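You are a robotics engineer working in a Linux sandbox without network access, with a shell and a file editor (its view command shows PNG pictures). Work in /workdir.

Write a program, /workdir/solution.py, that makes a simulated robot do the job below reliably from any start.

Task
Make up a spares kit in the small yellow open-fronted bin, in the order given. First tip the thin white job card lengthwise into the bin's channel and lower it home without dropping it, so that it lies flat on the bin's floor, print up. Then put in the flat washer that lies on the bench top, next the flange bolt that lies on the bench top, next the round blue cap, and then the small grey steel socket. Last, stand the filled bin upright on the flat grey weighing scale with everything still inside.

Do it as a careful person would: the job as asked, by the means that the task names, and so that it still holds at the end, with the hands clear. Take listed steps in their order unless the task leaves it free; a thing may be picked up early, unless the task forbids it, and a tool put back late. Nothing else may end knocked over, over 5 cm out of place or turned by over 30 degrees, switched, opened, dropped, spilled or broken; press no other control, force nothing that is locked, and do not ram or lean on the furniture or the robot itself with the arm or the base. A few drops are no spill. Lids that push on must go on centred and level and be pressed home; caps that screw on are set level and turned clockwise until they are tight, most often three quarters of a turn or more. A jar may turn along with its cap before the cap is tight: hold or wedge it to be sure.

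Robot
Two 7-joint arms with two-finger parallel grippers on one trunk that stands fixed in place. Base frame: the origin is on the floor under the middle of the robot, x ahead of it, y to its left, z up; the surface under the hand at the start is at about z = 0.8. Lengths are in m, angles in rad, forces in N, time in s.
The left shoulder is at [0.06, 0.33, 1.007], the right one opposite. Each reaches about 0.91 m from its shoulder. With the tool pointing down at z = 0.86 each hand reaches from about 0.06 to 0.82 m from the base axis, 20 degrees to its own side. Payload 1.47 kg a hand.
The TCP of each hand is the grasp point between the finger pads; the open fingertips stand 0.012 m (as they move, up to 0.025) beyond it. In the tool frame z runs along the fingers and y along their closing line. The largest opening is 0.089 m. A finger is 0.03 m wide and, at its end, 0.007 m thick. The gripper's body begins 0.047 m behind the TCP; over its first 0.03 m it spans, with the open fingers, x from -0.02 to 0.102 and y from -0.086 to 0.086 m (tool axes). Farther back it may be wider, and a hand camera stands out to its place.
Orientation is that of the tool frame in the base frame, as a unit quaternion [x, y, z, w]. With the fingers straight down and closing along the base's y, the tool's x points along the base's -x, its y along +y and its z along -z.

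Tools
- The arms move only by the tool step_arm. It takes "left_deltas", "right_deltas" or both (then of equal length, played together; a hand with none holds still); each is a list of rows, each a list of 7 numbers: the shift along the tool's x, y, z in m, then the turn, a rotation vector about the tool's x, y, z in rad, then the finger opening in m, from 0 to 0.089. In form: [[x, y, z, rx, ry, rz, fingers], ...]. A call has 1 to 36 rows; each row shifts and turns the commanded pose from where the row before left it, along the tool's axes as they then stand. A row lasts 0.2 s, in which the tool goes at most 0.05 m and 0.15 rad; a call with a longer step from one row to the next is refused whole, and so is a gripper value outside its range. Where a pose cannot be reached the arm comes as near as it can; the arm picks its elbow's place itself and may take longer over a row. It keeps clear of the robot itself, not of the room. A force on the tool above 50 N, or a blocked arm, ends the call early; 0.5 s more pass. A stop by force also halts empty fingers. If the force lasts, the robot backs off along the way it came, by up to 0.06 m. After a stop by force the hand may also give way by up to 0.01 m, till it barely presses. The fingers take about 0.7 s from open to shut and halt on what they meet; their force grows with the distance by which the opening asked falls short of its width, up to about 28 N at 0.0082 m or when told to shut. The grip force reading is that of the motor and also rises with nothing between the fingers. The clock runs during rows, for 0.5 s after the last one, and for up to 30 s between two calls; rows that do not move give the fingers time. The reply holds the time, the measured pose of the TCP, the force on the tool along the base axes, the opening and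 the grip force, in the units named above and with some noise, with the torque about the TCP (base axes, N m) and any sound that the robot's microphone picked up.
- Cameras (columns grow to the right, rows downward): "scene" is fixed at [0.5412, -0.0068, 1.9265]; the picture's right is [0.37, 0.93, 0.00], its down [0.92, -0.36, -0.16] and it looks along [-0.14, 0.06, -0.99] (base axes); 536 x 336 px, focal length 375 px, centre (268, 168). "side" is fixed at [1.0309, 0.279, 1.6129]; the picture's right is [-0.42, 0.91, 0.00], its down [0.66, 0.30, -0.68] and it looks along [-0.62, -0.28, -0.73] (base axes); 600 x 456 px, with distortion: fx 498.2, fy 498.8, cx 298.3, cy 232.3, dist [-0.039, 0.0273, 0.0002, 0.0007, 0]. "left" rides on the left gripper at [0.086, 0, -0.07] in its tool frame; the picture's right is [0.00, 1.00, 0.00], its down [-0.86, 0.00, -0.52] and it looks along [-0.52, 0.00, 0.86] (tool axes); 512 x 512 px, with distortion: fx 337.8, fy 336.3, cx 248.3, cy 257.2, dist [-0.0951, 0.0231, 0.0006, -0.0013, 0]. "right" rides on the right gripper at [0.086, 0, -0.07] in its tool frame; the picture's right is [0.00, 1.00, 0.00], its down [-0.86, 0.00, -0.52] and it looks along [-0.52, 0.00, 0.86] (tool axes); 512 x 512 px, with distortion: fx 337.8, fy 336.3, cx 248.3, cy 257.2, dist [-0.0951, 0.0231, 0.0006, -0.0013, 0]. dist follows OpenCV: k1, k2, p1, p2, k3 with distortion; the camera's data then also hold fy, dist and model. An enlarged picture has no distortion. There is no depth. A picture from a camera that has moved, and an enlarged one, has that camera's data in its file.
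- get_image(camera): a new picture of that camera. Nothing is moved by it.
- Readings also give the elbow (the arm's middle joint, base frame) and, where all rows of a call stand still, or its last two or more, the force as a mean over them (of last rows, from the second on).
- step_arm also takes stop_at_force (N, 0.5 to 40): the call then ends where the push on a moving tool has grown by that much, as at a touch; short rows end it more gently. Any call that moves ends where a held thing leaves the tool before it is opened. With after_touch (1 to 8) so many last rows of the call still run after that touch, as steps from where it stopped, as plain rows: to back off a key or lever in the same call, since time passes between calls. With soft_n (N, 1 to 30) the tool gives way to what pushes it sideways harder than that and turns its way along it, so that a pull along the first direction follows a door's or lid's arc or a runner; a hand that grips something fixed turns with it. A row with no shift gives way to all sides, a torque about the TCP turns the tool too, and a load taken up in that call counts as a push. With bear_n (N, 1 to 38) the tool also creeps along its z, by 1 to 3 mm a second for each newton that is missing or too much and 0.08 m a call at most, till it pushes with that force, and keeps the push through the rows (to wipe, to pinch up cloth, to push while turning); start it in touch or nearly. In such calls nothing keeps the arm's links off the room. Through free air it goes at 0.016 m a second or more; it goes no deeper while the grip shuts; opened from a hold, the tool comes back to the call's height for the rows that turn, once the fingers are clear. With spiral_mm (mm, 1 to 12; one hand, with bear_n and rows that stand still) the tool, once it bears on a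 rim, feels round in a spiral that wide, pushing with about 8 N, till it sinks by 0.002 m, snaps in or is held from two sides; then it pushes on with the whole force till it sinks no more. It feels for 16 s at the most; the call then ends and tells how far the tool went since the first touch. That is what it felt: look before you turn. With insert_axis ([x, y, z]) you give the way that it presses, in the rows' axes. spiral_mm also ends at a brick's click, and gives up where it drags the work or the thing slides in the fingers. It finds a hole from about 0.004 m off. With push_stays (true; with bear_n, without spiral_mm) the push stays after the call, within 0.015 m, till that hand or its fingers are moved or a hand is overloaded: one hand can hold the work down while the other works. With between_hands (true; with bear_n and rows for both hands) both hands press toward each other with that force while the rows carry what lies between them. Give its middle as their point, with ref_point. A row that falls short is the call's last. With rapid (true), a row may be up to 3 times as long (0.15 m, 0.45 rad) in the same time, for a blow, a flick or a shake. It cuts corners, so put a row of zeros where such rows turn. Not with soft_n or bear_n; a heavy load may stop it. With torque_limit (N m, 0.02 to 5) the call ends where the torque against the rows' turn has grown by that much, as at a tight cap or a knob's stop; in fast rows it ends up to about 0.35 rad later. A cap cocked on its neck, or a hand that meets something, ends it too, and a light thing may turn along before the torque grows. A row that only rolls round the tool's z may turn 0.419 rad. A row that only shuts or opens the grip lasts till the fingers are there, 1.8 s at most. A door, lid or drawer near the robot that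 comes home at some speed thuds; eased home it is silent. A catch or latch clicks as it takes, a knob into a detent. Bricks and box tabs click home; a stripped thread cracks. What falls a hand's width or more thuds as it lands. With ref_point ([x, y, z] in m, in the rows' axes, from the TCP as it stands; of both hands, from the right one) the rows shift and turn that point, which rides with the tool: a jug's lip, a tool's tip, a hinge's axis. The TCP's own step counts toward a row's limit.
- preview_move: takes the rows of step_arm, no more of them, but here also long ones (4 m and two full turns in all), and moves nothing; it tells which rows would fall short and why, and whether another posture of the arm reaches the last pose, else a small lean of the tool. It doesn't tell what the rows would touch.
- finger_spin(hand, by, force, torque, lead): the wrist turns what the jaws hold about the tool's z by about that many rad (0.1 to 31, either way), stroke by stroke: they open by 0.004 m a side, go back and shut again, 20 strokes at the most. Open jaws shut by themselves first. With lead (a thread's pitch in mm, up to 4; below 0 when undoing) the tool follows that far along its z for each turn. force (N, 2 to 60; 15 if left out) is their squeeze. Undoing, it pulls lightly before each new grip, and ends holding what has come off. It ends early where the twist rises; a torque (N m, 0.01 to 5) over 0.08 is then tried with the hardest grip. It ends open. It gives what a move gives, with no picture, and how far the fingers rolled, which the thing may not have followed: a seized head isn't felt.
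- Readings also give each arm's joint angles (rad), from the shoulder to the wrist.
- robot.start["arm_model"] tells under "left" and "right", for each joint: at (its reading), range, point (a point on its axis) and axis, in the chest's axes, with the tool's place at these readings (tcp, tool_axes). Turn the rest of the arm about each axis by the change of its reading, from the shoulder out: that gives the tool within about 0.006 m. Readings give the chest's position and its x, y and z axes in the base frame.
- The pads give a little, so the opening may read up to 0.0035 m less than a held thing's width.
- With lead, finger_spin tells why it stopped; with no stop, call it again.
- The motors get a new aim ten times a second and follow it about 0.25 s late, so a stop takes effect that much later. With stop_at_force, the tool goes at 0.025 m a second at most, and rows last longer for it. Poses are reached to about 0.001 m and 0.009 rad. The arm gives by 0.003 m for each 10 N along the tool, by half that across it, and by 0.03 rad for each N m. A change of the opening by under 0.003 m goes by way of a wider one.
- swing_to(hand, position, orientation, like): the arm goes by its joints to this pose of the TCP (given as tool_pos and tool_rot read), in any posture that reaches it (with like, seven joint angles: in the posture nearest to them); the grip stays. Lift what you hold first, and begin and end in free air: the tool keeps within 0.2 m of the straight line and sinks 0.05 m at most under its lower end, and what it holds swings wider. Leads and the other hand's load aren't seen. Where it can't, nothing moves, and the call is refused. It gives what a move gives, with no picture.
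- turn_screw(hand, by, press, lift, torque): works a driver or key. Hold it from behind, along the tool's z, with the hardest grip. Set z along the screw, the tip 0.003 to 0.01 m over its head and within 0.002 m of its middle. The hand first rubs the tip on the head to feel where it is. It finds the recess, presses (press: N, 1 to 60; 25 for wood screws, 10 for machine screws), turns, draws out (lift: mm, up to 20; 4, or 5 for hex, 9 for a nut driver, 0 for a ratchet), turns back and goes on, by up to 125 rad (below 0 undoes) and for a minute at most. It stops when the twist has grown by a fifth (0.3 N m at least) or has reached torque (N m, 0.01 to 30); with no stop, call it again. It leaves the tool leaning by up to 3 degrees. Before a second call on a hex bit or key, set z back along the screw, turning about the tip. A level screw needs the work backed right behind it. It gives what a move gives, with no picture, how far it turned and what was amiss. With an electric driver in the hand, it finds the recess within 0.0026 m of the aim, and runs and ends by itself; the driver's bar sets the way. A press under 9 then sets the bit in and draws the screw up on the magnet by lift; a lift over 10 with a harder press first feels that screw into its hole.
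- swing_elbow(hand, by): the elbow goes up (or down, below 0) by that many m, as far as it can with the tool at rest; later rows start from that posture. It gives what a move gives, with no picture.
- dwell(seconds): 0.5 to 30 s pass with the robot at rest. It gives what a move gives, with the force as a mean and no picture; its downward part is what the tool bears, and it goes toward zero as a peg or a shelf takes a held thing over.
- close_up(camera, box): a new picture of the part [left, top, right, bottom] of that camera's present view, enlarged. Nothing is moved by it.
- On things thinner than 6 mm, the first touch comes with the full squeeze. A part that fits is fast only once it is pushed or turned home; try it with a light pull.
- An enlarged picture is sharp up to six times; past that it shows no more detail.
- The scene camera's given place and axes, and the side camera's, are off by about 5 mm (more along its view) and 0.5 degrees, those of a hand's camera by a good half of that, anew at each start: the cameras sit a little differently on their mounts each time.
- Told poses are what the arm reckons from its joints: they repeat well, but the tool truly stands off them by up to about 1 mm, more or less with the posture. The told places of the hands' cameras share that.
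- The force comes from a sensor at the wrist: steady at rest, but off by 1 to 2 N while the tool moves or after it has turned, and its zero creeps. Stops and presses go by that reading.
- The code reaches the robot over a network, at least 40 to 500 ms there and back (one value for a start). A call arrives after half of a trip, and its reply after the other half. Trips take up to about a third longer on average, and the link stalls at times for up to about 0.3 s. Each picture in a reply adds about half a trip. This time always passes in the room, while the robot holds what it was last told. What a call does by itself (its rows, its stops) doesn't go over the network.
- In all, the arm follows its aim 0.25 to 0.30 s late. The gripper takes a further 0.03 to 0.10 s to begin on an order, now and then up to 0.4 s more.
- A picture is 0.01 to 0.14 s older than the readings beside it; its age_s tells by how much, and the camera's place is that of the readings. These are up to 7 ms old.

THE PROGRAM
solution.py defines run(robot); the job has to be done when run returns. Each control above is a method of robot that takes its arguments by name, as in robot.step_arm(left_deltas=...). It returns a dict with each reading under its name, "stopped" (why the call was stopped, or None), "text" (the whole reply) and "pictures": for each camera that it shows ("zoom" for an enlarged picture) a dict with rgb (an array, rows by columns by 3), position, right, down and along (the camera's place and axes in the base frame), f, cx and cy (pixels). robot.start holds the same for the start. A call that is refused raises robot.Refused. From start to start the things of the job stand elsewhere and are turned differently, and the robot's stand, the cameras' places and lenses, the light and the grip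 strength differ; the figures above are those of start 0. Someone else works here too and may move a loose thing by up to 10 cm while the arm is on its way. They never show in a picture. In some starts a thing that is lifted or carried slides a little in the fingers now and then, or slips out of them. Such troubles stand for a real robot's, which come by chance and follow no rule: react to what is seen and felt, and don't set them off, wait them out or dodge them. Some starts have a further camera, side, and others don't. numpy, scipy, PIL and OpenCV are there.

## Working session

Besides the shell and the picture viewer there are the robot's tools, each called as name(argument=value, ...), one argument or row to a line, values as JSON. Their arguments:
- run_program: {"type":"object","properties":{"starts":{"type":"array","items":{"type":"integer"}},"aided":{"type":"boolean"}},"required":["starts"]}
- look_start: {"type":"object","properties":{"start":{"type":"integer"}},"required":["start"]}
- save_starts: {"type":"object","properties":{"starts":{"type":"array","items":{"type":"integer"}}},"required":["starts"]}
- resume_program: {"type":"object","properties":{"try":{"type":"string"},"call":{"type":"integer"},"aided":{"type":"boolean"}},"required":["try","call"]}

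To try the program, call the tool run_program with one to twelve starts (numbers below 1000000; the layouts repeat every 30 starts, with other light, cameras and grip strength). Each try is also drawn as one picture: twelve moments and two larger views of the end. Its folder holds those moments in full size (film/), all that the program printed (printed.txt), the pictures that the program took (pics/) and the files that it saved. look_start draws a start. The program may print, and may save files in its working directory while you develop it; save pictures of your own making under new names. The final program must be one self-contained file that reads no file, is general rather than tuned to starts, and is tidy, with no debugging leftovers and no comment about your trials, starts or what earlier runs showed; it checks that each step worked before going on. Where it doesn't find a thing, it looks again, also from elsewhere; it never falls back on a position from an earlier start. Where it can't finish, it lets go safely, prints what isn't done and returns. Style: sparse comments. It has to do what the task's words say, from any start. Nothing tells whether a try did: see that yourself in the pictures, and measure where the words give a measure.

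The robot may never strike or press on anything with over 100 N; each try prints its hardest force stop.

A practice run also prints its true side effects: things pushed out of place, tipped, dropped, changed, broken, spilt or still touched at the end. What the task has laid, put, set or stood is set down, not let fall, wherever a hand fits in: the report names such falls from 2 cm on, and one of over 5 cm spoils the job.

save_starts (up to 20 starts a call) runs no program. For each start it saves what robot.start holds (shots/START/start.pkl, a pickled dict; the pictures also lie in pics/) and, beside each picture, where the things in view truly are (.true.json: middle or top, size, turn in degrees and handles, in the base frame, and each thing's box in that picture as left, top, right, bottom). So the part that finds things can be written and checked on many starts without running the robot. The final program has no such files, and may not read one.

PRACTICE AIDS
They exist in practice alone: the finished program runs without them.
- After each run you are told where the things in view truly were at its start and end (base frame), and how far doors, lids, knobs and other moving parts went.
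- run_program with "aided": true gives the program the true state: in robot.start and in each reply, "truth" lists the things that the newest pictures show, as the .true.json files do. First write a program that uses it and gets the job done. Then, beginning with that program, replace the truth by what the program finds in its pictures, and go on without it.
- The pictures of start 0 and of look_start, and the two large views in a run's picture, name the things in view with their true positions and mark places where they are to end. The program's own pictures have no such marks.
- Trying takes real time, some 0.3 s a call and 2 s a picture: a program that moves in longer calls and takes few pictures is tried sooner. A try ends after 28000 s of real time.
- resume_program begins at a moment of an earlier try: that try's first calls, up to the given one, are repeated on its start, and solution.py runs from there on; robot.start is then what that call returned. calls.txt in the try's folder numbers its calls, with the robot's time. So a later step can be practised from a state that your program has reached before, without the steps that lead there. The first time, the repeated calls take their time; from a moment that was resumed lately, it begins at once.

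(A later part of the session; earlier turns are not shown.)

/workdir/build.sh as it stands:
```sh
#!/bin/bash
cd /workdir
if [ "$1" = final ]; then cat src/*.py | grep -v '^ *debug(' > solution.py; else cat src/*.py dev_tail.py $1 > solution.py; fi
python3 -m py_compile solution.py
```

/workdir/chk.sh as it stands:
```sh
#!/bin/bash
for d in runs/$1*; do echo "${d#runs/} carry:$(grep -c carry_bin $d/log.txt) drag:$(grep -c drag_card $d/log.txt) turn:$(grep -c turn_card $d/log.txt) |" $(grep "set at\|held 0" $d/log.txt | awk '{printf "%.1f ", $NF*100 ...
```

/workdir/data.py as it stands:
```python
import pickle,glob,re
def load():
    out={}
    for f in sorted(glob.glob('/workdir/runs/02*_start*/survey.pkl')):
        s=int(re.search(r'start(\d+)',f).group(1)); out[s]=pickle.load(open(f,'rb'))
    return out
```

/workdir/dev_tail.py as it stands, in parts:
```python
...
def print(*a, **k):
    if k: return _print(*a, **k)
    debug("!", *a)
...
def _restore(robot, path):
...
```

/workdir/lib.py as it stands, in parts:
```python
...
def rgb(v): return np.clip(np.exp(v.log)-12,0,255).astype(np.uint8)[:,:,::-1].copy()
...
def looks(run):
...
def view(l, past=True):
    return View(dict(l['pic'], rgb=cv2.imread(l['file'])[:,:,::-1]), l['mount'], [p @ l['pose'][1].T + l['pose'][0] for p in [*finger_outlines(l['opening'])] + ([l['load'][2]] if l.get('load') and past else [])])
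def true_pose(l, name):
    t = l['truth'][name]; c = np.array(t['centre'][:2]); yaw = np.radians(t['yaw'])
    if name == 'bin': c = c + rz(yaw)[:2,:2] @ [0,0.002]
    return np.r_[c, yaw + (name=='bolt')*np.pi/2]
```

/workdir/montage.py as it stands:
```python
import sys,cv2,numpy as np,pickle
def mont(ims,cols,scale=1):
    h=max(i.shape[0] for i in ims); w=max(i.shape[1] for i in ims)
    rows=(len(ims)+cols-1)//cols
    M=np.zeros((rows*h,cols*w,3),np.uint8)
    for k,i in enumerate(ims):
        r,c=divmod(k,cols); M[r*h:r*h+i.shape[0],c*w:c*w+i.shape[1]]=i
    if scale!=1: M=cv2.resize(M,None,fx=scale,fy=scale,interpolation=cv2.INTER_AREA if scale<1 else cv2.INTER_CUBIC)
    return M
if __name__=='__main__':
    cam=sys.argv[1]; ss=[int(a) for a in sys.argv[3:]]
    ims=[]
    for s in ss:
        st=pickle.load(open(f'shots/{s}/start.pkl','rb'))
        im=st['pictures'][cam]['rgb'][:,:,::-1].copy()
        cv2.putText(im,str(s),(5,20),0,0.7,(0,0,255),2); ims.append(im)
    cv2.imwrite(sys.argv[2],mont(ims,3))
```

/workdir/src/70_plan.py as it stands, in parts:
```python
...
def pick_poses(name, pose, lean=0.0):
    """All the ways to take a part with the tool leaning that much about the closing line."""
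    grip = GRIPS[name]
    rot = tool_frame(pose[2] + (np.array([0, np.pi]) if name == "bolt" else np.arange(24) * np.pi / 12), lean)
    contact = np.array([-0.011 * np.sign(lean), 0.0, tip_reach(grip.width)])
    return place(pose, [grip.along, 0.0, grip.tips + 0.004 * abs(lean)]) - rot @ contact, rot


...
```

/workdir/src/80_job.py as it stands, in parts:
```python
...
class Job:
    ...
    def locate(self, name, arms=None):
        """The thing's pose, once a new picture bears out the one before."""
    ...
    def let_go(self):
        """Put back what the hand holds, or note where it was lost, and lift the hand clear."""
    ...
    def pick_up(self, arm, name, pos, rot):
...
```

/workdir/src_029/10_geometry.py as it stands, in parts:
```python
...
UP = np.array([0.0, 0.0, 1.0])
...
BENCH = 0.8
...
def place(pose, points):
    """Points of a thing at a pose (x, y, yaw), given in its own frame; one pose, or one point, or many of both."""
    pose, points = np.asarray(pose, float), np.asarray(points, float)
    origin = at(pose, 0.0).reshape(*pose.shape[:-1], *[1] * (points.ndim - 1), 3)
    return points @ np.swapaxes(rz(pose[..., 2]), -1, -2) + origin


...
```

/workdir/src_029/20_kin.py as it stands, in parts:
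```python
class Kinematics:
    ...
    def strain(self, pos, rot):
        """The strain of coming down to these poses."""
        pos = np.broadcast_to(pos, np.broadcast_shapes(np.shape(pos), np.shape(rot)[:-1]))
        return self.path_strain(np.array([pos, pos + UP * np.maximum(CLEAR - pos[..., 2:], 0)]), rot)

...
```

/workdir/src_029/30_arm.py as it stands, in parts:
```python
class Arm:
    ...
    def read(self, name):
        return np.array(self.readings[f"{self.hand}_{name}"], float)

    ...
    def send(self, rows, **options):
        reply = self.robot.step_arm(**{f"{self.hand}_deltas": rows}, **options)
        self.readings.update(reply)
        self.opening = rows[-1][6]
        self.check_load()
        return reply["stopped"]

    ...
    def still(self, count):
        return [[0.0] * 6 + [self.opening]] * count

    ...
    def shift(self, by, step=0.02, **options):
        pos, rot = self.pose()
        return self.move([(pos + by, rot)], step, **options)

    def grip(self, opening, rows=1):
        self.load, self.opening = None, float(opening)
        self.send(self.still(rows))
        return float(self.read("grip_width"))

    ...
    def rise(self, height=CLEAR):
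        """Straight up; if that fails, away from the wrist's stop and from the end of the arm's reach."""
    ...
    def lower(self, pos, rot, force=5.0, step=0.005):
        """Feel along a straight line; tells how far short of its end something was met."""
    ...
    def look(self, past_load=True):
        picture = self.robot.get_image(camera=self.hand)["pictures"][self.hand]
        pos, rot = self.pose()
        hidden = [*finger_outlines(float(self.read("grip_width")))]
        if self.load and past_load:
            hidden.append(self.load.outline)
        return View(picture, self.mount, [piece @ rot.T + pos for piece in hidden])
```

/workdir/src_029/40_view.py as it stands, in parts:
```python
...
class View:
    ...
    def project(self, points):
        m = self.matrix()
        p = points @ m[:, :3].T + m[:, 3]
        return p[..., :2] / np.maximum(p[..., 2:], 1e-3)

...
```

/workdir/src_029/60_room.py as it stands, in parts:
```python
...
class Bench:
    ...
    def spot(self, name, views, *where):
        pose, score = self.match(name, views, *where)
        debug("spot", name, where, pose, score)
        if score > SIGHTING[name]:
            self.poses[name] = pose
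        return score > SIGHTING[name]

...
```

```bash
cd /workdir && cp -r src src_031 && ./chk.sh 031 && awk '/put_part washer/{f=1} f' runs/031_start105/log.txt | cut -c1-190 | head -50
```

```text
031_start101 carry:2 drag:3 turn:1 | 29.2 0.4 9.9 0.3 26.9 -0.2 19.1 -0.6 | (17 0.34 s1.00) (76 -0.00 s0.95)
031_start102 carry:2 drag:2 turn:2 | 29.7 -0.0 10.1 0.6 27.2 -1.4 18.8 -0.5 | (19 0.33 s0.99) (76 -0.00 s0.98)
031_start103 carry:2 drag:3 turn:0 | 25.9 0.6 10.1 0.4 27.4 -0.0 16.9 1.1 | (18 0.33 s1.00) (76 -0.01 s1.00)
# [82] still bin  NO [0.406 0.121 5.018] 0.0 err [17 54] -1d
# [89] spot bin  NO [0.405 0.102 3.459] 0.44 err [18 39] -90d
031_start104 carry:1 drag:4 turn:2 | 26.0 0.2 10.1 -0.1 27.2 1.0 19.6 -0.8 | (19 0.33 s1.00) (76 -0.01 s1.00)
031_start105 carry:1 drag:1 turn:1 | 30.0 | (19 0.32 s0.99) (76 0.03 s0.85)
# [158] spot washer  NO [ 0.529 -0.165  0.   ] -4.0 err [-50 -44]
# [158] spot washer  NO [ 0.481 -0.064  0.   ] 0.36 err [-98  57]
# [167] spot washer  NO [ 0.48  -0.066  0.   ] 0.24 err [-99  55]
# [199] spot washer far NO [0.542 0.245 0.   ] 0.26 err [-37 366]
031_start106 carry:2 drag:1 turn:2 | 25.9 0.2 10.0 0.1 27.8 -0.1 17.0 0.0 | (18 0.33 s0.99) (76 -0.01 s0.97)
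031_start55 carry:2 drag:2 turn:2 | 26.0 0.9 10.0 0.7 27.2 0.4 18.7 -0.6 | (18 0.34 s1.00) (76 -0.01 s0.90)
031_start56 carry:1 drag:1 turn:2 | 29.7 0.5 9.9 0.4 27.6 0.7 16.8 -0.2 | (18 0.34 s1.00) (76 0.01 s0.93)
031_start57 carry:2 drag:2 turn:2 | 25.9 0.6 10.1 0.3 27.6 -0.0 19.2 -0.4 | (18 0.33 s1.00) (71 -0.11 s0.84)
031_start58 carry:2 drag:2 turn:2 | 26.1 0.5 9.9 0.3 18.3 27.5 0.2 19.7 0.3 | (18 0.33 s0.99) (76 0.02 s1.00)
# [231] spot cap  NO [0.445 0.208 0.   ] 0.0 err [ 64 -58]
031_start60 carry:2 drag:2 turn:3 | 25.9 0.4 9.9 0.3 27.2 0.3 19.2 0.1 | (18 0.33 s1.00) (76 -0.01 s0.99)
031_start89 carry:1 drag:3 turn:2 | 29.5 -0.2 10.0 -0.2 27.1 -0.3 16.8 -0.2 | (18 0.33 s1.00) (77 0.00 s0.84)
   # [130] @ 130 put_part washer
131 282 step_arm r 8 [0.5521 0.1382 0.9608] y-135 [ 0.58  0.6   0.25  1.3  -0.16  1.06  0.05] [0.1 0.  0. ] 0.0701 0.1   
132 284 swing_to r 0 [0.5527 0.1393 0.9604] y-135 [ 0.76  0.6  -0.    1.28  0.01  1.06 -0.03] [-0.1 -0.2 -0.3] 0.0701 0.1   
133 285 step_arm r 1 [0.5521 0.1395 0.9258] y-135 [ 0.76  0.61  0.    1.37  0.01  0.96 -0.03] [-0.2  0.1 -0.3] 0.0701 0.0   
   # [134] spot washer   [0.581 0.164 0.   ] 0.63 err [ 0 -1]
135 288 step_arm r 6 [0.5522 0.1391 1.0385] y-135 [ 0.75  0.6   0.01  1.07  0.    1.28 -0.03] [-0.4  0.2 -0.9] 0.0701 0.0   
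136 294 step_arm r 26 [ 0.2466 -0.6181  1.118 ] y-138 [ 0.29 -0.79 -0.78  1.99 -0.53  1.74 -1.16] [ 0.  -0.2 -0.3] 0.0701 0.0   
137 297 swing_to r 0 [ 0.2496 -0.6199  1.1198] y-138 [-0.93 -0.43 -0.04  2.02 -0.02  1.55 -1.71] [ 0.1  0.1 -0.3] 0.0701 0.1   
138 299 step_arm l 1 [0.25   0.62   1.1206] y137 [-0.93 -0.43 -0.04  2.02 -0.02  1.55 -1.72] [-0.4  0.1  0.4] 0.042 0.0   
139 304 step_arm l 18 [0.5809 0.1648 0.959 ] y15 [-0.18  0.3   0.55  1.73 -0.17  1.16 -2.46] [-0.3 -0.9 -0.7] 0.042 0.0   
140 305 swing_to l 0 [0.5802 0.1654 0.96  ] y15 [ 0.32  0.26 -0.01  1.74  0.    1.15 -2.58] [-0.3 -0.8 -0.8] 0.042 0.0   
141 307 step_arm l 1 [0.581  0.1638 0.9253] y15 [ 0.31  0.29 -0.    1.79  0.    1.06 -2.57] [ 0.  -0.9 -0.7] 0.042 0.0   
   # [142] still washer   [0.58  0.164 0.   ] 0.82 err [-1 -1]
143 312 step_arm l 20 [0.582  0.1632 0.8297] y15 [ 0.3   0.42  0.01  1.9  -0.01  0.82 -2.56] [-0.1 -0.1  0. ] 0.042 0.1 {'stop_at_force': 5.0}  
144 314 step_arm l 11 [0.581  0.1637 0.824 ] y15 [ 0.3   0.43  0.01  1.9  -0.01  0.81 -2.56] [0.  0.3 0.4] 0.042 0.1 {'stop_at_force': 2.0} stopped in row 8 (left hand): the force on the too
145 315 step_arm l 5 [0.5811 0.1635 0.8239] y15 [ 0.3   0.43  0.01  1.9  -0.    0.81 -2.57] [-0.1  0.2  0.3] 0.042 0.1 {'stop_at_force': 2.0} stopped in row 3 (left hand): the force on the t
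146 316 step_arm l 3 [0.5812 0.1634 0.8238] y15 [ 0.3   0.43  0.01  1.9  -0.    0.81 -2.57] [-1.2  0.2  3.5] 0.0425 1.0 {'bear_n': 3}  
147 318 step_arm l 5 [0.5823 0.1648 0.8252] y15 [ 0.3   0.43  0.01  1.9  -0.01  0.81 -2.57] [0.3 1.3 3.2] 0.03 3.2 {'bear_n': 3}  
148 320 step_arm l 5 [0.5809 0.1643 0.8249] y15 [ 0.3   0.43  0.01  1.9  -0.01  0.81 -2.57] [-0.8  0.8  4.4] 0.03 11.7 {'bear_n': 3}  
   # [148] washer held 0.03
149 321 step_arm l 3 [0.5812 0.1637 0.8328] y15 [ 0.3   0.42  0.01  1.9  -0.01  0.83 -2.56] [-0.4  0.  -0.2] 0.03 12.4   
150 324 step_arm l 7 [0.5801 0.1644 0.9607] y15 [ 0.28  0.26  0.03  1.73 -0.01  1.15 -2.56] [ 0.   0.1 -0.1] 0.03 11.9   
151 326 step_arm l 10 [ 0.6028 -0.0547  1.0116] y67 [ 0.51  0.72  0.06  0.9   0.16  1.48 -1.42] [0.3 0.2 0.2] 0.03 12.3   
   # [152]   ~ washer [0.581, 0.165, 0.801] -> [0.602, -0.061, 0.989] 161.0 12
   # [152] spot bin   [ 0.593 -0.075  0.182] 0.86 err [-1 -1] -1d
153 329 step_arm l 10 [ 0.5795 -0.1135  0.9604] y11 [ 0.65  0.9   0.15  0.73 -0.12  1.52 -2.2 ] [-0.2 -0.2 -0.4] 0.03 12.0   
154 331 step_arm l 1 [ 0.5802 -0.1136  0.9273] y10 [ 0.66  0.86  0.1   0.89 -0.08  1.39 -2.22] [ 0.  -0.4 -0.5] 0.0247 0.2  stopped in row 1 (left hand): the held thing left the tool;  
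   # [154] ! Trying again: the washer slipped out of the fingers.
155 332 step_arm l 2 [ 0.5801 -0.1136  0.96  ] y10 [ 0.66  0.88  0.1   0.76 -0.08  1.5  -2.22] [ 0.1  0.  -0.1] 0.0257 0.1   
   # [155] @ 155 put_part washer
156 335 step_arm l 10 [ 0.5943 -0.0783  0.9603] y68 [ 0.56  0.73  0.04  1.04  0.18  1.34 -1.4 ] [0.3 0.1 0.2] 0.0257 0.1   
157 336 step_arm l 1 [ 0.5944 -0.0799  0.9251] y68 [ 0.56  0.74  0.04  1.11  0.18  1.25 -1.42] [0.5 0.3 0. ] 0.0257 0.1   
   # [158]   ~ washer [0.602, -0.061, 0.989] -> [0.579, -0.121, 0.805] 107.0 0
   # [158] spot washer  NO [ 0.529 -0.165  0.   ] -4.0 err [-50 -44]
   # [158] spot washer  NO [ 0.481 -0.064  0.   ] 0.36 err [-98  57]
159 338 step_arm l 2 [ 0.5945 -0.0793  0.9601] y68 [ 0.56  0.74  0.05  1.02  0.17  1.35 -1.4 ] [0.4 0.3 0.4] 0.0257 0.0   
160 342 step_arm l 19 [ 0.5655 -0.1137  1.071 ] y180 [ 0.96  0.7  -0.39  0.83  0.12  1.49  0.67] [-0.4  0.9  0.9] 0.0257 0.0   
161 344 swing_to l 0 [ 0.5665 -0.1134  1.0714] y180 [ 0.8   0.68 -0.07  0.82 -0.09  1.49  0.75] [-0.5  0.9  0.7] 0.0257 0.1   
163 350 step_arm l 24 [0.2461 0.6188 1.1191] y138 [ 0.44 -0.9  -0.81  1.97 -0.63  1.83 -1.05] [-0.4  1.3  0.9] 0.0257 0.0   
164 353 swing_to l 0 [0.2499 0.6201 1.1193] y137 [-0.94 -0.43 -0.04  2.02 -0.02  1.55 -1.72] [-0.4  1.2  1. ] 0.0257 0.1   
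165 357 step_arm r 19 [ 0.5851 -0.1258  1.071 ] y-67 [-0.23  0.39  0.69  1.34 -0.05  1.49 -1.54] [ 0.3  0.4 -1. ] 0.0701 0.0   
166 358 swing_to r 0 [ 0.5859 -0.1267  1.0716] y-67 [ 0.23  0.33  0.06  1.33  0.18  1.51 -1.69] [ 0.3  0.3 -0.3] 0.0701 0.0   
   # [167] spot washer  NO [ 0.48  -0.066  0.   ] 0.24 err [-99  55]
168 360 step_arm r 1 [ 0.5858 -0.1268  1.0711] y-67 [ 0.23  0.33  0.07  1.33  0.18  1.51 -1.69] [ 0.4  0.2 -0.5] 0.0888 0.1   
169 362 step_arm r 7 [0.4693 0.0193 1.1268] y-90 [ 0.43  0.06  0.18  1.57  0.23  1.33 -0.99] [ 0.4  0.3 -0.1] 0.0888 0.0   
171 364 step_arm r 7 [ 0.4514 -0.1819  1.1479] y-90 [ 0.25 -0.25 -0.05  1.82  0.29  1.51 -1.38] [ 0.2  0.2 -0.4] 0.0888 0.0   
173 367 step_arm r 7 [ 0.4206 -0.3817  1.1479] y-90 [ 0.1  -0.31 -0.35  1.83  0.19  1.67 -1.79] [ 0.1  0.2 -0.3] 0.0888 0.1   
174 368 swing_to r 0 [ 0.4198 -0.3816  1.1479] y-90 [-0.26 -0.3  -0.06  1.83  0.27  1.7  -1.87] [ 0.1  0.1 -0.1] 0.0888 0.1   
176 371 step_arm r 13 [ 0.358  -0.2213  1.1075] y-20 [ 0.08 -0.33  0.11  1.94  0.19  1.78 -2.59] [ 0.8  0.1 -0.3] 0.0888 0.1   
178 377 step_arm r 26 [ 0.5588 -0.098   1.1073] y-180 [-0.    0.04  0.5   1.69 -0.17  1.16  0.54] [-0.5  0.3  0.1] 0.0888 0.0   
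```

```bash
cd /workdir && grep -n -B16 -A22 "missed the cap" runs/031_start58/log.txt | cut -c1-190; echo; grep -B6 -A8 "isn't where" runs/031_start103/log.txt | cut -c1-190
```

```text
237-   # [214] spot bin   [0.425 0.036 6.167] 0.95 err [ 0 -1] 0d
238-   # [214] @ 214 put_part cap
239-215 407 step_arm l 6 [0.406  0.2031 0.9605] y-180 [ 0.38 -0.48  0.01  2.57 -0.09  0.87  0.45] [-0.1  0.2 -0.1] 0.0177 0.0   
240-216 408 step_arm l 1 [0.4072 0.2027 0.9248] y180 [ 0.37 -0.42  0.01  2.63 -0.1   0.75  0.45] [0.1 0.2 0.2] 0.0177 0.1   
241-   # [217] spot cap   [0.444 0.203 0.   ] 0.99 err [0 1]
242-218 409 step_arm l 1 [0.4071 0.2028 0.9289] y180 [ 0.37 -0.43  0.01  2.62 -0.1   0.76  0.45] [0.1 0.1 0. ] 0.0177 0.0   
243-219 410 step_arm l 1 [0.4073 0.2027 0.9288] y180 [ 0.37 -0.43  0.01  2.62 -0.1   0.76  0.45] [0.  0.1 0.1] 0.0423 0.1   
244-220 412 step_arm l 2 [0.4069 0.203  0.9601] y180 [ 0.37 -0.47  0.01  2.57 -0.09  0.86  0.44] [ 0.1 -0.1  0.2] 0.0423 0.0   
245-221 414 step_arm l 9 [0.4447 0.2024 0.9604] y-135 [ 0.24 -0.2   0.07  2.28  0.02  1.07  1.09] [0.5 0.2 0.3] 0.0423 0.0   
246-222 415 step_arm l 1 [0.4436 0.2031 0.9244] y-135 [ 0.24 -0.17  0.08  2.35  0.01  0.96  1.1 ] [0.4 0.1 0.4] 0.0423 0.2   
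247-   # [223] still cap   [0.444 0.202 0.   ] 0.93 err [0 0]
248-224 420 step_arm l 20 [0.4438 0.203  0.8285] y-135 [0.24 0.02 0.08 2.47 0.   0.66 1.1 ] [-0.1  0.2 -0.2] 0.0423 0.0 {'stop_at_force': 5.0}  
249-225 420 step_arm l 1 [0.4438 0.203  0.8287] y-135 [0.24 0.02 0.08 2.47 0.   0.66 1.1 ] [-0.1  0.1 -0.1] 0.0423 0.0   
250-226 422 step_arm l 3 [0.4438 0.203  0.8287] y-135 [0.24 0.02 0.08 2.47 0.   0.66 1.1 ] [ 0.1  0.1 -0.2] 0.0183 0.1   
251-   # [226] cap held 0.0183
252-227 423 step_arm l 1 [0.4438 0.203  0.8287] y-135 [0.24 0.02 0.08 2.47 0.   0.66 1.1 ] [0.1 0.  0. ] 0.0423 0.1   
253:   # [227] ! Trying again: the fingers missed the cap.
254-228 425 step_arm l 7 [0.4426 0.2029 0.9603] y-135 [ 0.23 -0.21  0.08  2.29  0.02  1.06  1.09] [ 0.   0.4 -0.4] 0.0423 0.0   
255-   # [228] @ 228 put_part cap
256-229 427 step_arm l 6 [0.4097 0.1878 0.96  ] y-158 [ 0.35 -0.41  0.11  2.5  -0.14  0.91  0.91] [0. 0. 0.] 0.0423 0.1   
257-230 428 step_arm l 1 [0.4087 0.1887 0.9247] y-158 [ 0.34 -0.36  0.11  2.57 -0.15  0.8   0.94] [-0.1 -0.4 -0.5] 0.0423 0.0   
258-   # [231]   ~ cap [0.444, 0.202, 0.808] -> [0.381, 0.266, 0.808] -43.0 0
259-   # [231] spot cap  NO [0.445 0.208 0.   ] 0.0 err [ 64 -58]
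260-   # [231] spot cap   [0.381 0.267 0.   ] 0.91 err [0 1]
261-232 430 step_arm l 2 [0.4087 0.1888 0.96  ] y-158 [ 0.34 -0.41  0.11  2.5  -0.13  0.91  0.91] [ 0.1  0.  -0.3] 0.0423 0.1   
262-233 434 step_arm l 18 [0.3808 0.3048 0.9606] y90 [ 0.68 -0.64 -0.64  2.54 -0.19  1.12 -1.35] [-0.1  0.   0. ] 0.0423 0.1   
263-234 435 swing_to l 0 [0.3807 0.3053 0.9594] y90 [ 0.05 -0.51 -0.09  2.54  0.17  1.11 -1.68] [0.  0.2 0. ] 0.0423 0.0   
264-235 436 step_arm l 1 [0.3809 0.3047 0.9257] y90 [ 0.06 -0.46 -0.1   2.61  0.18  1.01 -1.7 ] [-0.2  0.4  0.3] 0.0423 0.1   
265-   # [236] spot cap   [0.381 0.268 0.   ] 0.98 err [0 2]
266-237 438 step_arm l 1 [0.3801 0.3045 0.9288] y90 [ 0.06 -0.47 -0.1   2.6   0.18  1.02 -1.7 ] [ 0.   0.2 -0.2] 0.0423 0.1   
267-238 439 step_arm l 2 [0.3804 0.3047 0.9599] y90 [ 0.06 -0.5  -0.1   2.54  0.17  1.12 -1.68] [-0.2  0.  -0.1] 0.0423 0.0   
268-239 440 step_arm l 5 [0.3817 0.2669 0.9606] y75 [ 0.13 -0.48  0.06  2.52  0.03  1.11 -1.66] [0.1 0.3 0. ] 0.0423 0.0   
269-240 441 step_arm l 1 [0.3806 0.2685 0.9251] y75 [ 0.14 -0.44  0.05  2.59  0.03  1.   -1.67] [-0.1  0.2 -0.2] 0.0423 0.0   
270-   # [241] still cap   [0.381 0.268 0.   ] 0.94 err [0 2]
271-242 446 step_arm l 20 [0.381  0.2686 0.8288] y75 [ 0.14 -0.23  0.05  2.73  0.02  0.64 -1.66] [0.  0.1 0.2] 0.0423 0.0 {'stop_at_force': 5.0}  
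272-243 447 step_arm l 1 [0.3809 0.2686 0.829 ] y75 [ 0.14 -0.23  0.05  2.73  0.02  0.64 -1.66] [0.1 0.  0.1] 0.0423 0.0   
273-244 449 step_arm l 3 [0.381  0.2686 0.8289] y75 [ 0.14 -0.23  0.05  2.73  0.02  0.64 -1.66] [0.2 0.  0.1] 0.0275 22.2   
274-   # [244] cap held 0.0275
275-245 450 step_arm l 3 [0.3806 0.2679 0.8391] y75 [ 0.14 -0.26  0.05  2.73  0.02  0.68 -1.66] [ 0.1 -0.2 -0.3] 0.0275 23.2   

78 178 swing_to l 0 [0.416  0.1422 1.0115] y67 [ 0.43 -0.26 -0.04  2.19  0.2   1.21 -1.65] [-0.3 -0.1  0.1] 0.0295 0.0   
   # [79] spot bin   [0.406 0.121 5.018] 0.92 err [-2 -2] -0d
80 185 step_arm l 9 [0.4196 0.0761 0.9598] y18 [ 0.56 -0.08  0.05  2.15  0.01  1.08 -2.22] [0.1 0.1 0. ] 0.0295 0.0   
81 186 step_arm l 1 [0.4206 0.0764 0.9324] y17 [ 0.56 -0.06  0.05  2.21  0.    0.99 -2.23] [-0.3 -0.3  0.2] 0.0295 0.0   
   # [82]   ~ bin [0.406, 0.122, 0.837] -> [0.387, 0.066, 0.837] -71.0 0
   # [82] still bin  NO [0.406 0.121 5.018] 0.0 err [17 54] -1d
   # [82] ! Trying again: the bin isn't where it was.
83 188 step_arm l 2 [0.4201 0.0773 0.9599] y17 [ 0.56 -0.09  0.05  2.16  0.    1.07 -2.23] [-0.2 -0.1  0. ] 0.0295 0.1   
   # [83] @ 83 put_card
84 192 step_arm l 16 [0.3247 0.566  0.9815] y112 [-0.13 -0.42 -0.63  2.33 -0.05  1.22 -1.87] [-0.3 -0.5 -0.6] 0.0295 0.1   
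85 193 swing_to l 0 [0.3247 0.5653 0.9817] y113 [-0.74 -0.34 -0.09  2.33  0.16  1.23 -2.06] [ 0.  -0.2 -0.4] 0.0295 0.1   
   # [86] spot card   [ 0.335  0.539 -0.07 ] 0.9 err [ 1 -2] -0d
87 198 step_arm l 14 [0.4221 0.1373 1.0113] y45 [-0.14 -0.19  0.49  2.08  0.28  1.33 -2.1 ] [ 0.  -0.2 -0.2] 0.0295 0.1   
88 200 swing_to l 0 [0.4228 0.1378 1.0116] y45 [ 0.4  -0.17 -0.01  2.09  0.19  1.3  -2.03] [-0.1 -0.1 -0.3] 0.0295 0.1   
   # [89] spot bin  NO [0.405 0.102 3.459] 0.44 err [18 39] -90d
```

```bash
cd /workdir && cat > t4.py <<'EOF'
import sys, re
from lib import *
# top views of the bin floor at the looks that follow each placement
def bin_top(v, pose, floor=0.0, cell=0.0005, h=0.005):
    xs, ys = np.arange(-0.055,0.055,cell), np.arange(-0.09,0.09,cell)
    P = np.stack(np.meshgrid(xs, ys[::-1]), -1); P = np.concatenate([P, np.full(P.shape[:2]+(1,), h+floor)], -1)
    px = v.project(place(pose, P.reshape(-1,3))).reshape(*P.shape[:2],2).astype(np.float32)
    return cv2.remap(rgb(v), px[...,0], px[...,1], cv2.INTER_CUBIC)
if __name__ == '__main__':
    ims=[]
    for run in sys.argv[1:]:
        L = looks(run); log = open(f'runs/{run}/log.txt').read()
        marks = [int(m) for m in re.findall(r'@ (\d+) (?:put_part|weigh)', log)]
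        for m in marks[:5]:
            l = [l for l in L if l['calls']<=m][-1]
            im = bin_top(view(l), true_pose(l,'bin')); cv2.putText(im, f"{run[9:]}:{l['calls']}", (5,15), 0, 0.5, (0,0,255), 1); ims.append(im)
    cv2.imwrite('v/a.png', mont(ims, 10, 0.9))
EOF
python3 t4.py 031_start55 031_start56 031_start57 031_start58 031_start60 031_start89
```

```text
(no output)
```

View /workdir/v/a.png

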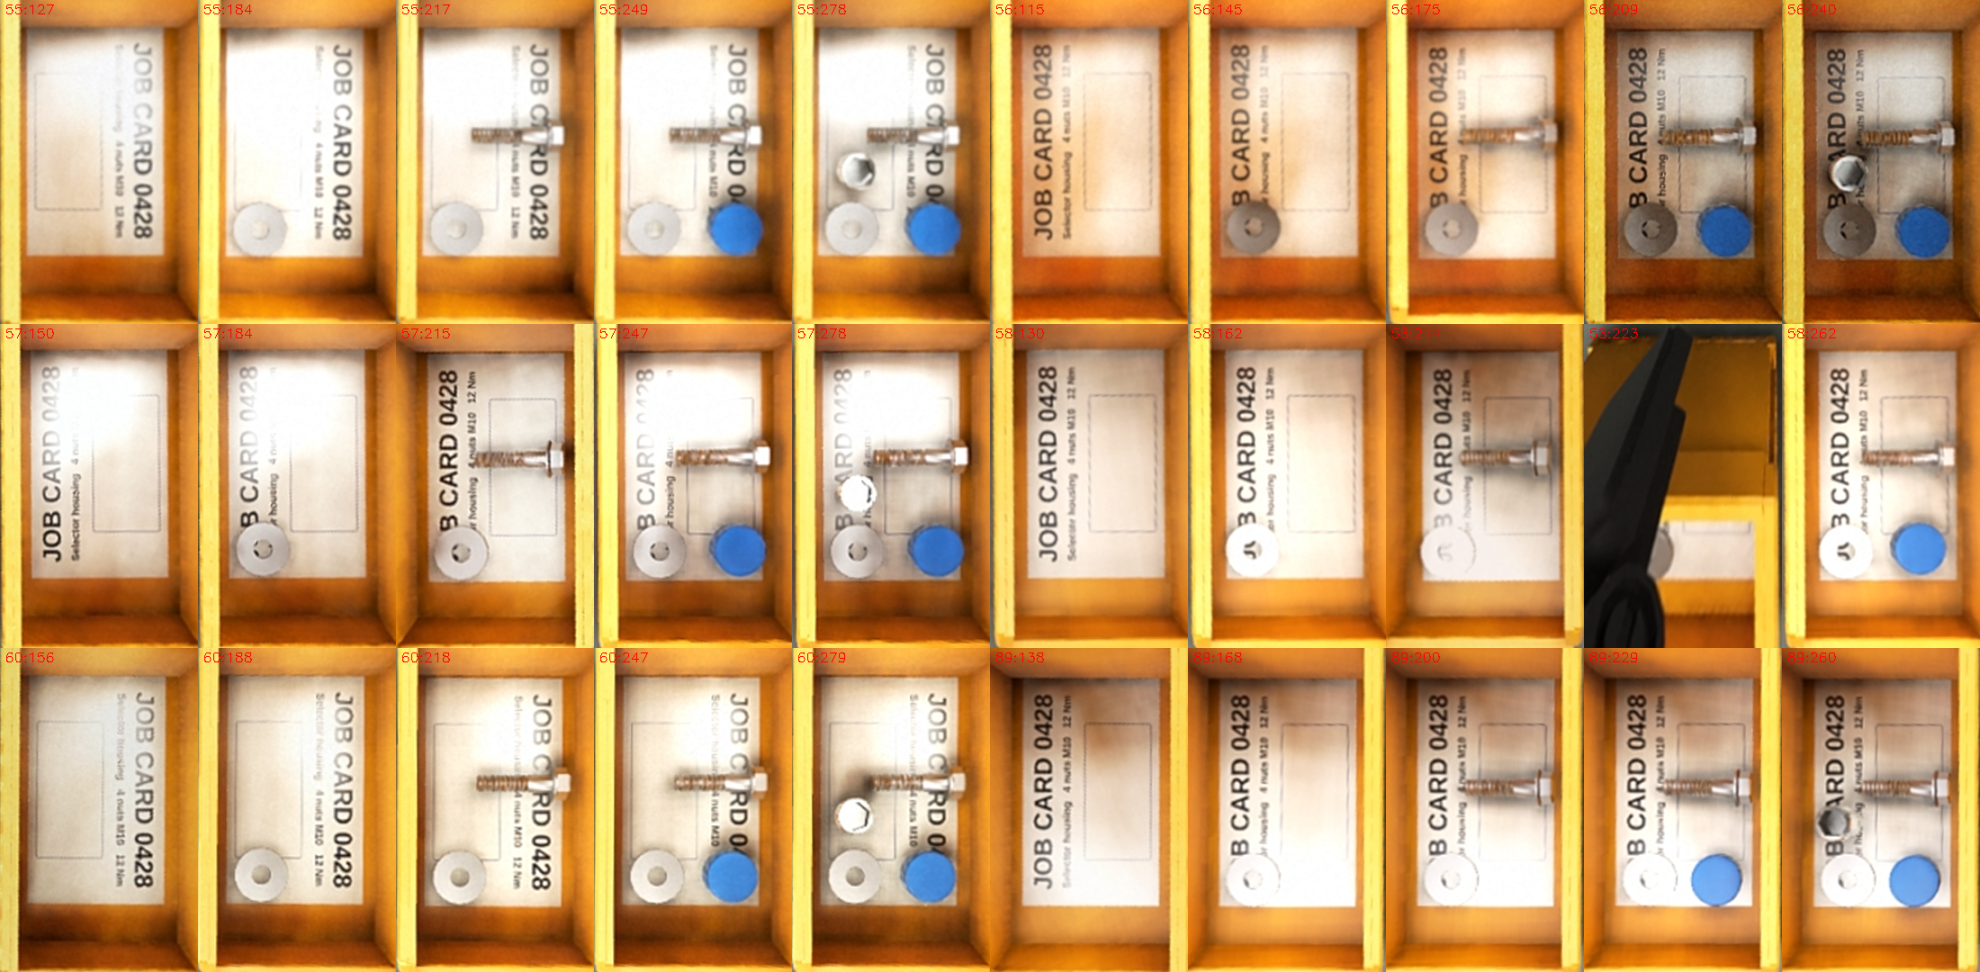

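```bash
cd /workdir && for d in runs/03[01]*; do echo "${d#runs/} $(grep -A3 'washer held' $d/log.txt | awk 'NR==1{printf "%s ", $NF} NR>1{for(i=1;i<=NF;i++) if($i ~ /\]$/) k=i; printf "| %s %s ", $(k+1), $(k+2)}')"; done; grep -h "still bin" runs/03[01]*/log.txt | sed 's/.*\] \([0-9.]*\) err/\1/' | tr -d '[]d' | awk '$1>0.42{n++; e=sqrt($2*$2+$3*$3); h[int(e)]++; a[($4<0?-$4:$4)]++} END{for(k in h) print "mm",k,h[k]; for(k in a) print "deg",k,a[k]}'; cat x1.py | head -20
```

```text
030_start45 0.0293 | 0.0293 12.4 | 0.0293 12.4 | 0.0293 12.6 
030_start46 0.026 | 0.026 8.6 | 0.026 8.2 | 0.026 8.9 
030_start48 0.0259 | 0.0259 7.5 | 0.0259 7.5 | 0.0259 8.3 
030_start50 0.03 | 0.03 4.0 | 0.03 4.7 | 0.03 4.3 
030_start52 0.0299 | 0.0299 3.7 | 0.0299 4.3 | 0.0299 4.3 
030_start53 0.0259 | 0.0259 8.0 | 0.0259 8.1 | 0.0259 7.6 
030_start54 0.0299 | 0.0299 5.1 | 0.0299 4.2 | 0.0299 4.9 
031_start101 0.0292 | 0.0292 8.0 | 0.0292 7.2 | 0.0292 7.3 
031_start102 0.0297 | 0.0297 7.3 | 0.0297 7.3 | 0.0297 7.5 
031_start103 0.0259 | 0.0259 5.6 | 0.0259 7.0 | 0.0259 6.7 
031_start104 0.026 | 0.026 6.7 | 0.026 6.8 | 0.026 5.8 
031_start105 0.03 | 0.03 12.4 | 0.03 11.9 | 0.03 12.3 
031_start106 0.0259 | 0.0259 8.4 | 0.0259 8.4 | 0.0259 7.5 
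031_start55 0.026 | 0.026 7.6 | 0.026 7.9 | 0.026 7.1 
031_start56 0.0297 | 0.0297 4.4 | 0.0297 3.8 | 0.0297 4.3 
031_start57 0.0259 | 0.0259 7.1 | 0.0259 7.2 | 0.0259 6.4 
031_start58 0.0261 | 0.0261 7.3 | 0.0261 7.6 | 0.0261 7.4 
031_start60 0.0259 | 0.0259 7.3 | 0.0259 6.6 | 0.0259 6.8 
031_start89 0.0295 | 0.0295 5.0 | 0.0295 4.9 | 0.0295 4.4 
mm 0 6
mm 1 27
mm 2 63
mm 3 32
mm 4 12
mm 5 2
mm 6 1
deg -0 66
deg 0 56
deg 1 20
deg 3 1

def run(robot):
    r = _Proxy(robot)
    s0 = pickle.load(open("/workdir/runs/020_start49/survey.pkl", "rb"))["start"]
    r.start.update({k: s0[k] for k in ("arm_model", "chest axes", "chest position")})
    job = Job(r); arm = job.active = job.arms[0]
    def truth():
        t = r.get_image(camera="left")["truth"]
        return [x for x in t if x["name"] == "washer"][0]
    def show():
        return f"z{arm.pose()[0][2]:.4f} F{arm.read('contact_force')[2]:.1f} w{arm.read('grip_width'):.4f} g{arm.read('grip_force'):.1f}"
    yaw0 = yaw_and_lean(arm.pose()[1])[0]; print("yaw0", np.degrees(yaw0))
    for bear, seq in ((5, [0.018]), (5, [0.023]), (5, [0.034, 0.0305, 0.027, 0.0235]), (2, [0.034, 0.0305, 0.027, 0.0235])):
      for dy in (0, 15, 30, 45):
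        rot = tool_frame(yaw0 + np.radians(dy))
        t = truth()
        p = np.array(t["centre"]); p[2] = BENCH + 0.0252
        arm.grip(0.040)
        arm.move([(p + UP * 0.03, rot)]); arm.move([(p + UP * 0.003, rot)], 0.01)
        arm.lower(p - UP * 0.006, rot, 2.0, 0.001); a = show()
```

```bash
cd /workdir && grep "@ .* put_part washer" runs/031_start{56,89,105}/log.txt && cat > x2.py <<'EOF'

def run(robot):
    job = _restore(robot, "/workdir/runs/031_start56/state115.pkl")
    name = "washer"
    pos, rot = pick_poses(name, job.locate(name))
    arm = job.active
    i0 = int(arm.joints.strain(pos, rot).argmin())
    def truth():
        t = [x for x in arm.robot.get_image(camera=arm.hand)["truth"] if x["name"] == "washer"]
        return t and (t[0]["centre"], t[0]["yaw"], t[0]["tilt"])
    for k, extra in enumerate((0.004, 0.004, 0.006, 0.006, 0.008, 0.008)):
        pos, rot = pick_poses(name, job.bench.poses[name])
        i = (i0 + k) % 24
        try:
            job.pick_up(arm, name, pos[i], rot[i])
        except Retry as e:
            print("retry", e); job.let_go(); job.locate(name, [arm]); continue
        a = f"w{arm.read('grip_width'):.4f} g{arm.read('grip_force'):.1f} o{arm.opening:.4f}"
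        load = arm.load
        arm.grip(min(arm.opening - 0.0031, arm.read("grip_width") - extra - 0.001), 6)
        b = f"w{arm.read('grip_width'):.4f} g{arm.read('grip_force'):.1f} o{arm.opening:.4f}"
        arm.shift(UP * 0.01, 0.01); arm.send(arm.still(20)); arm.shift(-UP * 0.01, 0.01)
        print(k, a, "->", b, "->", f"w{arm.read('grip_width'):.4f} g{arm.read('grip_force'):.1f}", truth())
        arm.lower(pos[i] - UP * 0.004, rot[i], 2.0, 0.0015)
        arm.grip(0.042, 2); arm.rise(BENCH + 0.125)
        job.bench.spot(name, [arm.look()], job.bench.poses[name], 0.03)
EOF
./build.sh x2.py
```

```text
runs/031_start56/log.txt:   # [115] @ 115 put_part washer
runs/031_start89/log.txt:   # [138] @ 138 put_part washer
runs/031_start105/log.txt:   # [130] @ 130 put_part washer
runs/031_start105/log.txt:   # [155] @ 155 put_part washer
```

resume_program(
  try="031_start56",
  call=115,
  aided=true,
)

```text
start 56: the program ran to its end; ended at 487 s after 140 calls; force stops 0; side effects: none; picture: runs/032_start56/film.png
truly, at the start (base frame, m): job card middle [0.456, 0.314, 0.8], turned -66.0 degrees; small bolt bin top [0.482, -0.111, 0.804], turned -172.0 degrees; washer middle [0.471, 0.154, 0.801], turned -5.0 degrees; flange bolt middle [0.326, -0.019, 0.808], turned 115.0 degrees; new breather cap middle [0.68, 0.321, 0.808], turned -61.0 degrees; socket middle [0.541, 0.246, 0.814], turned -77.0 degrees; small bolt bin middle [0.482, -0.109, 0.837], turned -172.0 degrees; bench scale middle [0.428, -0.351, 0.809], turned 21.0 degrees
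truly, at the end (base frame, m): job card middle [0.483, -0.123, 0.804], turned -82.0 degrees; small bolt bin top [0.482, -0.112, 0.804], turned -172.0 degrees; washer middle [0.478, 0.15, 0.801], turned 75.0 degrees; flange bolt middle [0.326, -0.019, 0.808], turned 115.0 degrees; new breather cap middle [0.68, 0.321, 0.808], turned -61.0 degrees; socket middle [0.541, 0.246, 0.814], turned -77.0 degrees; small bolt bin middle [0.482, -0.11, 0.837], turned -172.0 degrees; bench scale middle [0.428, -0.351, 0.809], turned 21.0 degrees; left bench drawer middle [0.494, 0.25, 0.675], slid to 0.0 (shut 0.0, open 0.38); sponge middle [0.7, -0.05, 0.816]; bronze bush middle [0.82, 0.1, 0.815], turned -90.0 degrees; front right nut middle [0.834, 0.228, 0.929], turned -90.0 degrees; bronze bush middle [0.828, 0.045, 0.815], turned -90.0 degrees; bronze bush middle [0.836, -0.01, 0.815], turned -90.0 degrees; old breather cap middle [0.848, 0.32, 0.94], turned -90.0 degrees; front left nut middle [0.834, 0.412, 0.929], turned -90.0 degrees
truly, parts that move: bench scale tare button slides from 0 (shut) to 2 (open) mm: -0 at the start, -0 to -0 on the way, -0 at the end; nutrunner trigger slides from 0 (shut) to 4 (open) mm: -0 at the start, -0 to -0 on the way, -0 at the end; left bench drawer slides from 0 (shut) to 380 (open) mm: 0 at the start, 0 to 0 on the way, 0 at the end
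[137] ! 0 w0.0261 g6.7 o0.0240 -> w0.0261 g12.4 o0.0209 -> w0.0261 g12.1 ([0.47, 0.153, 0.809], 0.0, 0)
[159] ! 1 w0.0261 g6.3 o0.0240 -> w0.0261 g12.7 o0.0209 -> w0.0261 g12.4 ([0.473, 0.153, 0.81], 15.0, 0)
[181] ! 2 w0.0261 g6.3 o0.0240 -> w0.0261 g20.1 o0.0191 -> w0.0261 g20.2 ([0.474, 0.152, 0.809], 30.0, 0)
[204] ! 3 w0.0261 g5.8 o0.0240 -> w0.0261 g20.4 o0.0191 -> w0.0261 g20.2 ([0.474, 0.15, 0.81], 45.0, 0)
[228] ! 4 w0.0261 g5.7 o0.0240 -> w0.0261 g20.4 o0.0171 -> w0.0261 g19.9 ([0.476, 0.149, 0.81], 60.0, 0)
[250] ! 5 w0.0261 g6.0 o0.0240 -> w0.0261 g20.2 o0.0171 -> w0.0261 g19.6 ([0.477, 0.149, 0.81], 75.0, 0)
```

```bash
cd /workdir && sed -i 's/i = (i0 + k) % 24/i = (i0 + 2 * k) % 24/; s/enumerate((0.004, 0.004, 0.006, 0.006, 0.008, 0.008))/enumerate((0.007, 0.007, 0.007, 0.007, 0.009, 0.009, 0.009))/' x2.py && ./build.sh x2.py
```

```text
(no output)
```

resume_program(
  try="031_start56",
  call=115,
  aided=true,
)

```text
start 56: the program ran to its end; ended at 509 s after 157 calls; force stops 0; side effects: none; picture: runs/033_start56/film.png
truly, at the start (base frame, m): job card middle [0.456, 0.314, 0.8], turned -66.0 degrees; small bolt bin top [0.482, -0.111, 0.804], turned -172.0 degrees; washer middle [0.471, 0.154, 0.801], turned -5.0 degrees; flange bolt middle [0.326, -0.019, 0.808], turned 115.0 degrees; new breather cap middle [0.68, 0.321, 0.808], turned -61.0 degrees; socket middle [0.541, 0.246, 0.814], turned -77.0 degrees; small bolt bin middle [0.482, -0.109, 0.837], turned -172.0 degrees; bench scale middle [0.428, -0.351, 0.809], turned 21.0 degrees
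truly, at the end (base frame, m): job card middle [0.483, -0.123, 0.804], turned -82.0 degrees; small bolt bin top [0.482, -0.112, 0.804], turned -172.0 degrees; washer middle [0.481, 0.15, 0.801], turned 0.0 degrees; flange bolt middle [0.326, -0.019, 0.808], turned 115.0 degrees; new breather cap middle [0.68, 0.321, 0.808], turned -61.0 degrees; socket middle [0.541, 0.246, 0.814], turned -77.0 degrees; small bolt bin middle [0.482, -0.11, 0.837], turned -172.0 degrees; bench scale middle [0.428, -0.351, 0.809], turned 21.0 degrees; sponge middle [0.7, -0.05, 0.816]; bronze bush middle [0.82, 0.1, 0.815], turned -90.0 degrees; front right nut middle [0.834, 0.228, 0.929], turned -90.0 degrees; bronze bush middle [0.828, 0.045, 0.815], turned -90.0 degrees; old breather cap middle [0.848, 0.32, 0.94], turned -90.0 degrees; bronze bush middle [0.836, -0.01, 0.815], turned -90.0 degrees
truly, parts that move: bench scale tare button slides from 0 (shut) to 2 (open) mm: -0 at the start, -0 to -0 on the way, -0 at the end
[137] ! 0 w0.0261 g5.3 o0.0240 -> w0.0261 g20.6 o0.0181 -> w0.0261 g20.9 ([0.471, 0.154, 0.81], 0.0, 0)
[157] ! 1 w0.0300 g5.6 o0.0280 -> w0.0219 g0.0 o0.0220 -> w0.0219 g0.1 ([0.471, 0.153, 0.801], 0.0, 0)
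[181] ! 2 w0.0261 g6.0 o0.0240 -> w0.0261 g19.9 o0.0181 -> w0.0261 g19.9 ([0.472, 0.151, 0.81], 0.0, 0)
[202] ! 3 w0.0300 g9.3 o0.0260 -> w0.0225 g0.1 o0.0220 -> w0.0225 g0.1 ([0.479, 0.151, 0.801], 0.0, 0)
[224] ! 4 w0.0261 g5.5 o0.0240 -> w0.0261 g20.0 o0.0161 -> w0.0261 g20.0 ([0.481, 0.151, 0.809], 0.0, 0)
[244] ! 5 w0.0300 g4.5 o0.0280 -> w0.0195 g0.1 o0.0200 -> w0.0195 g0.1 ([0.48, 0.149, 0.801], 0.0, 0)
[267] ! 6 w0.0261 g6.3 o0.0240 -> w0.0261 g19.4 o0.0161 -> w0.0261 g20.0 ([0.48, 0.15, 0.81], 0.0, 0)
```

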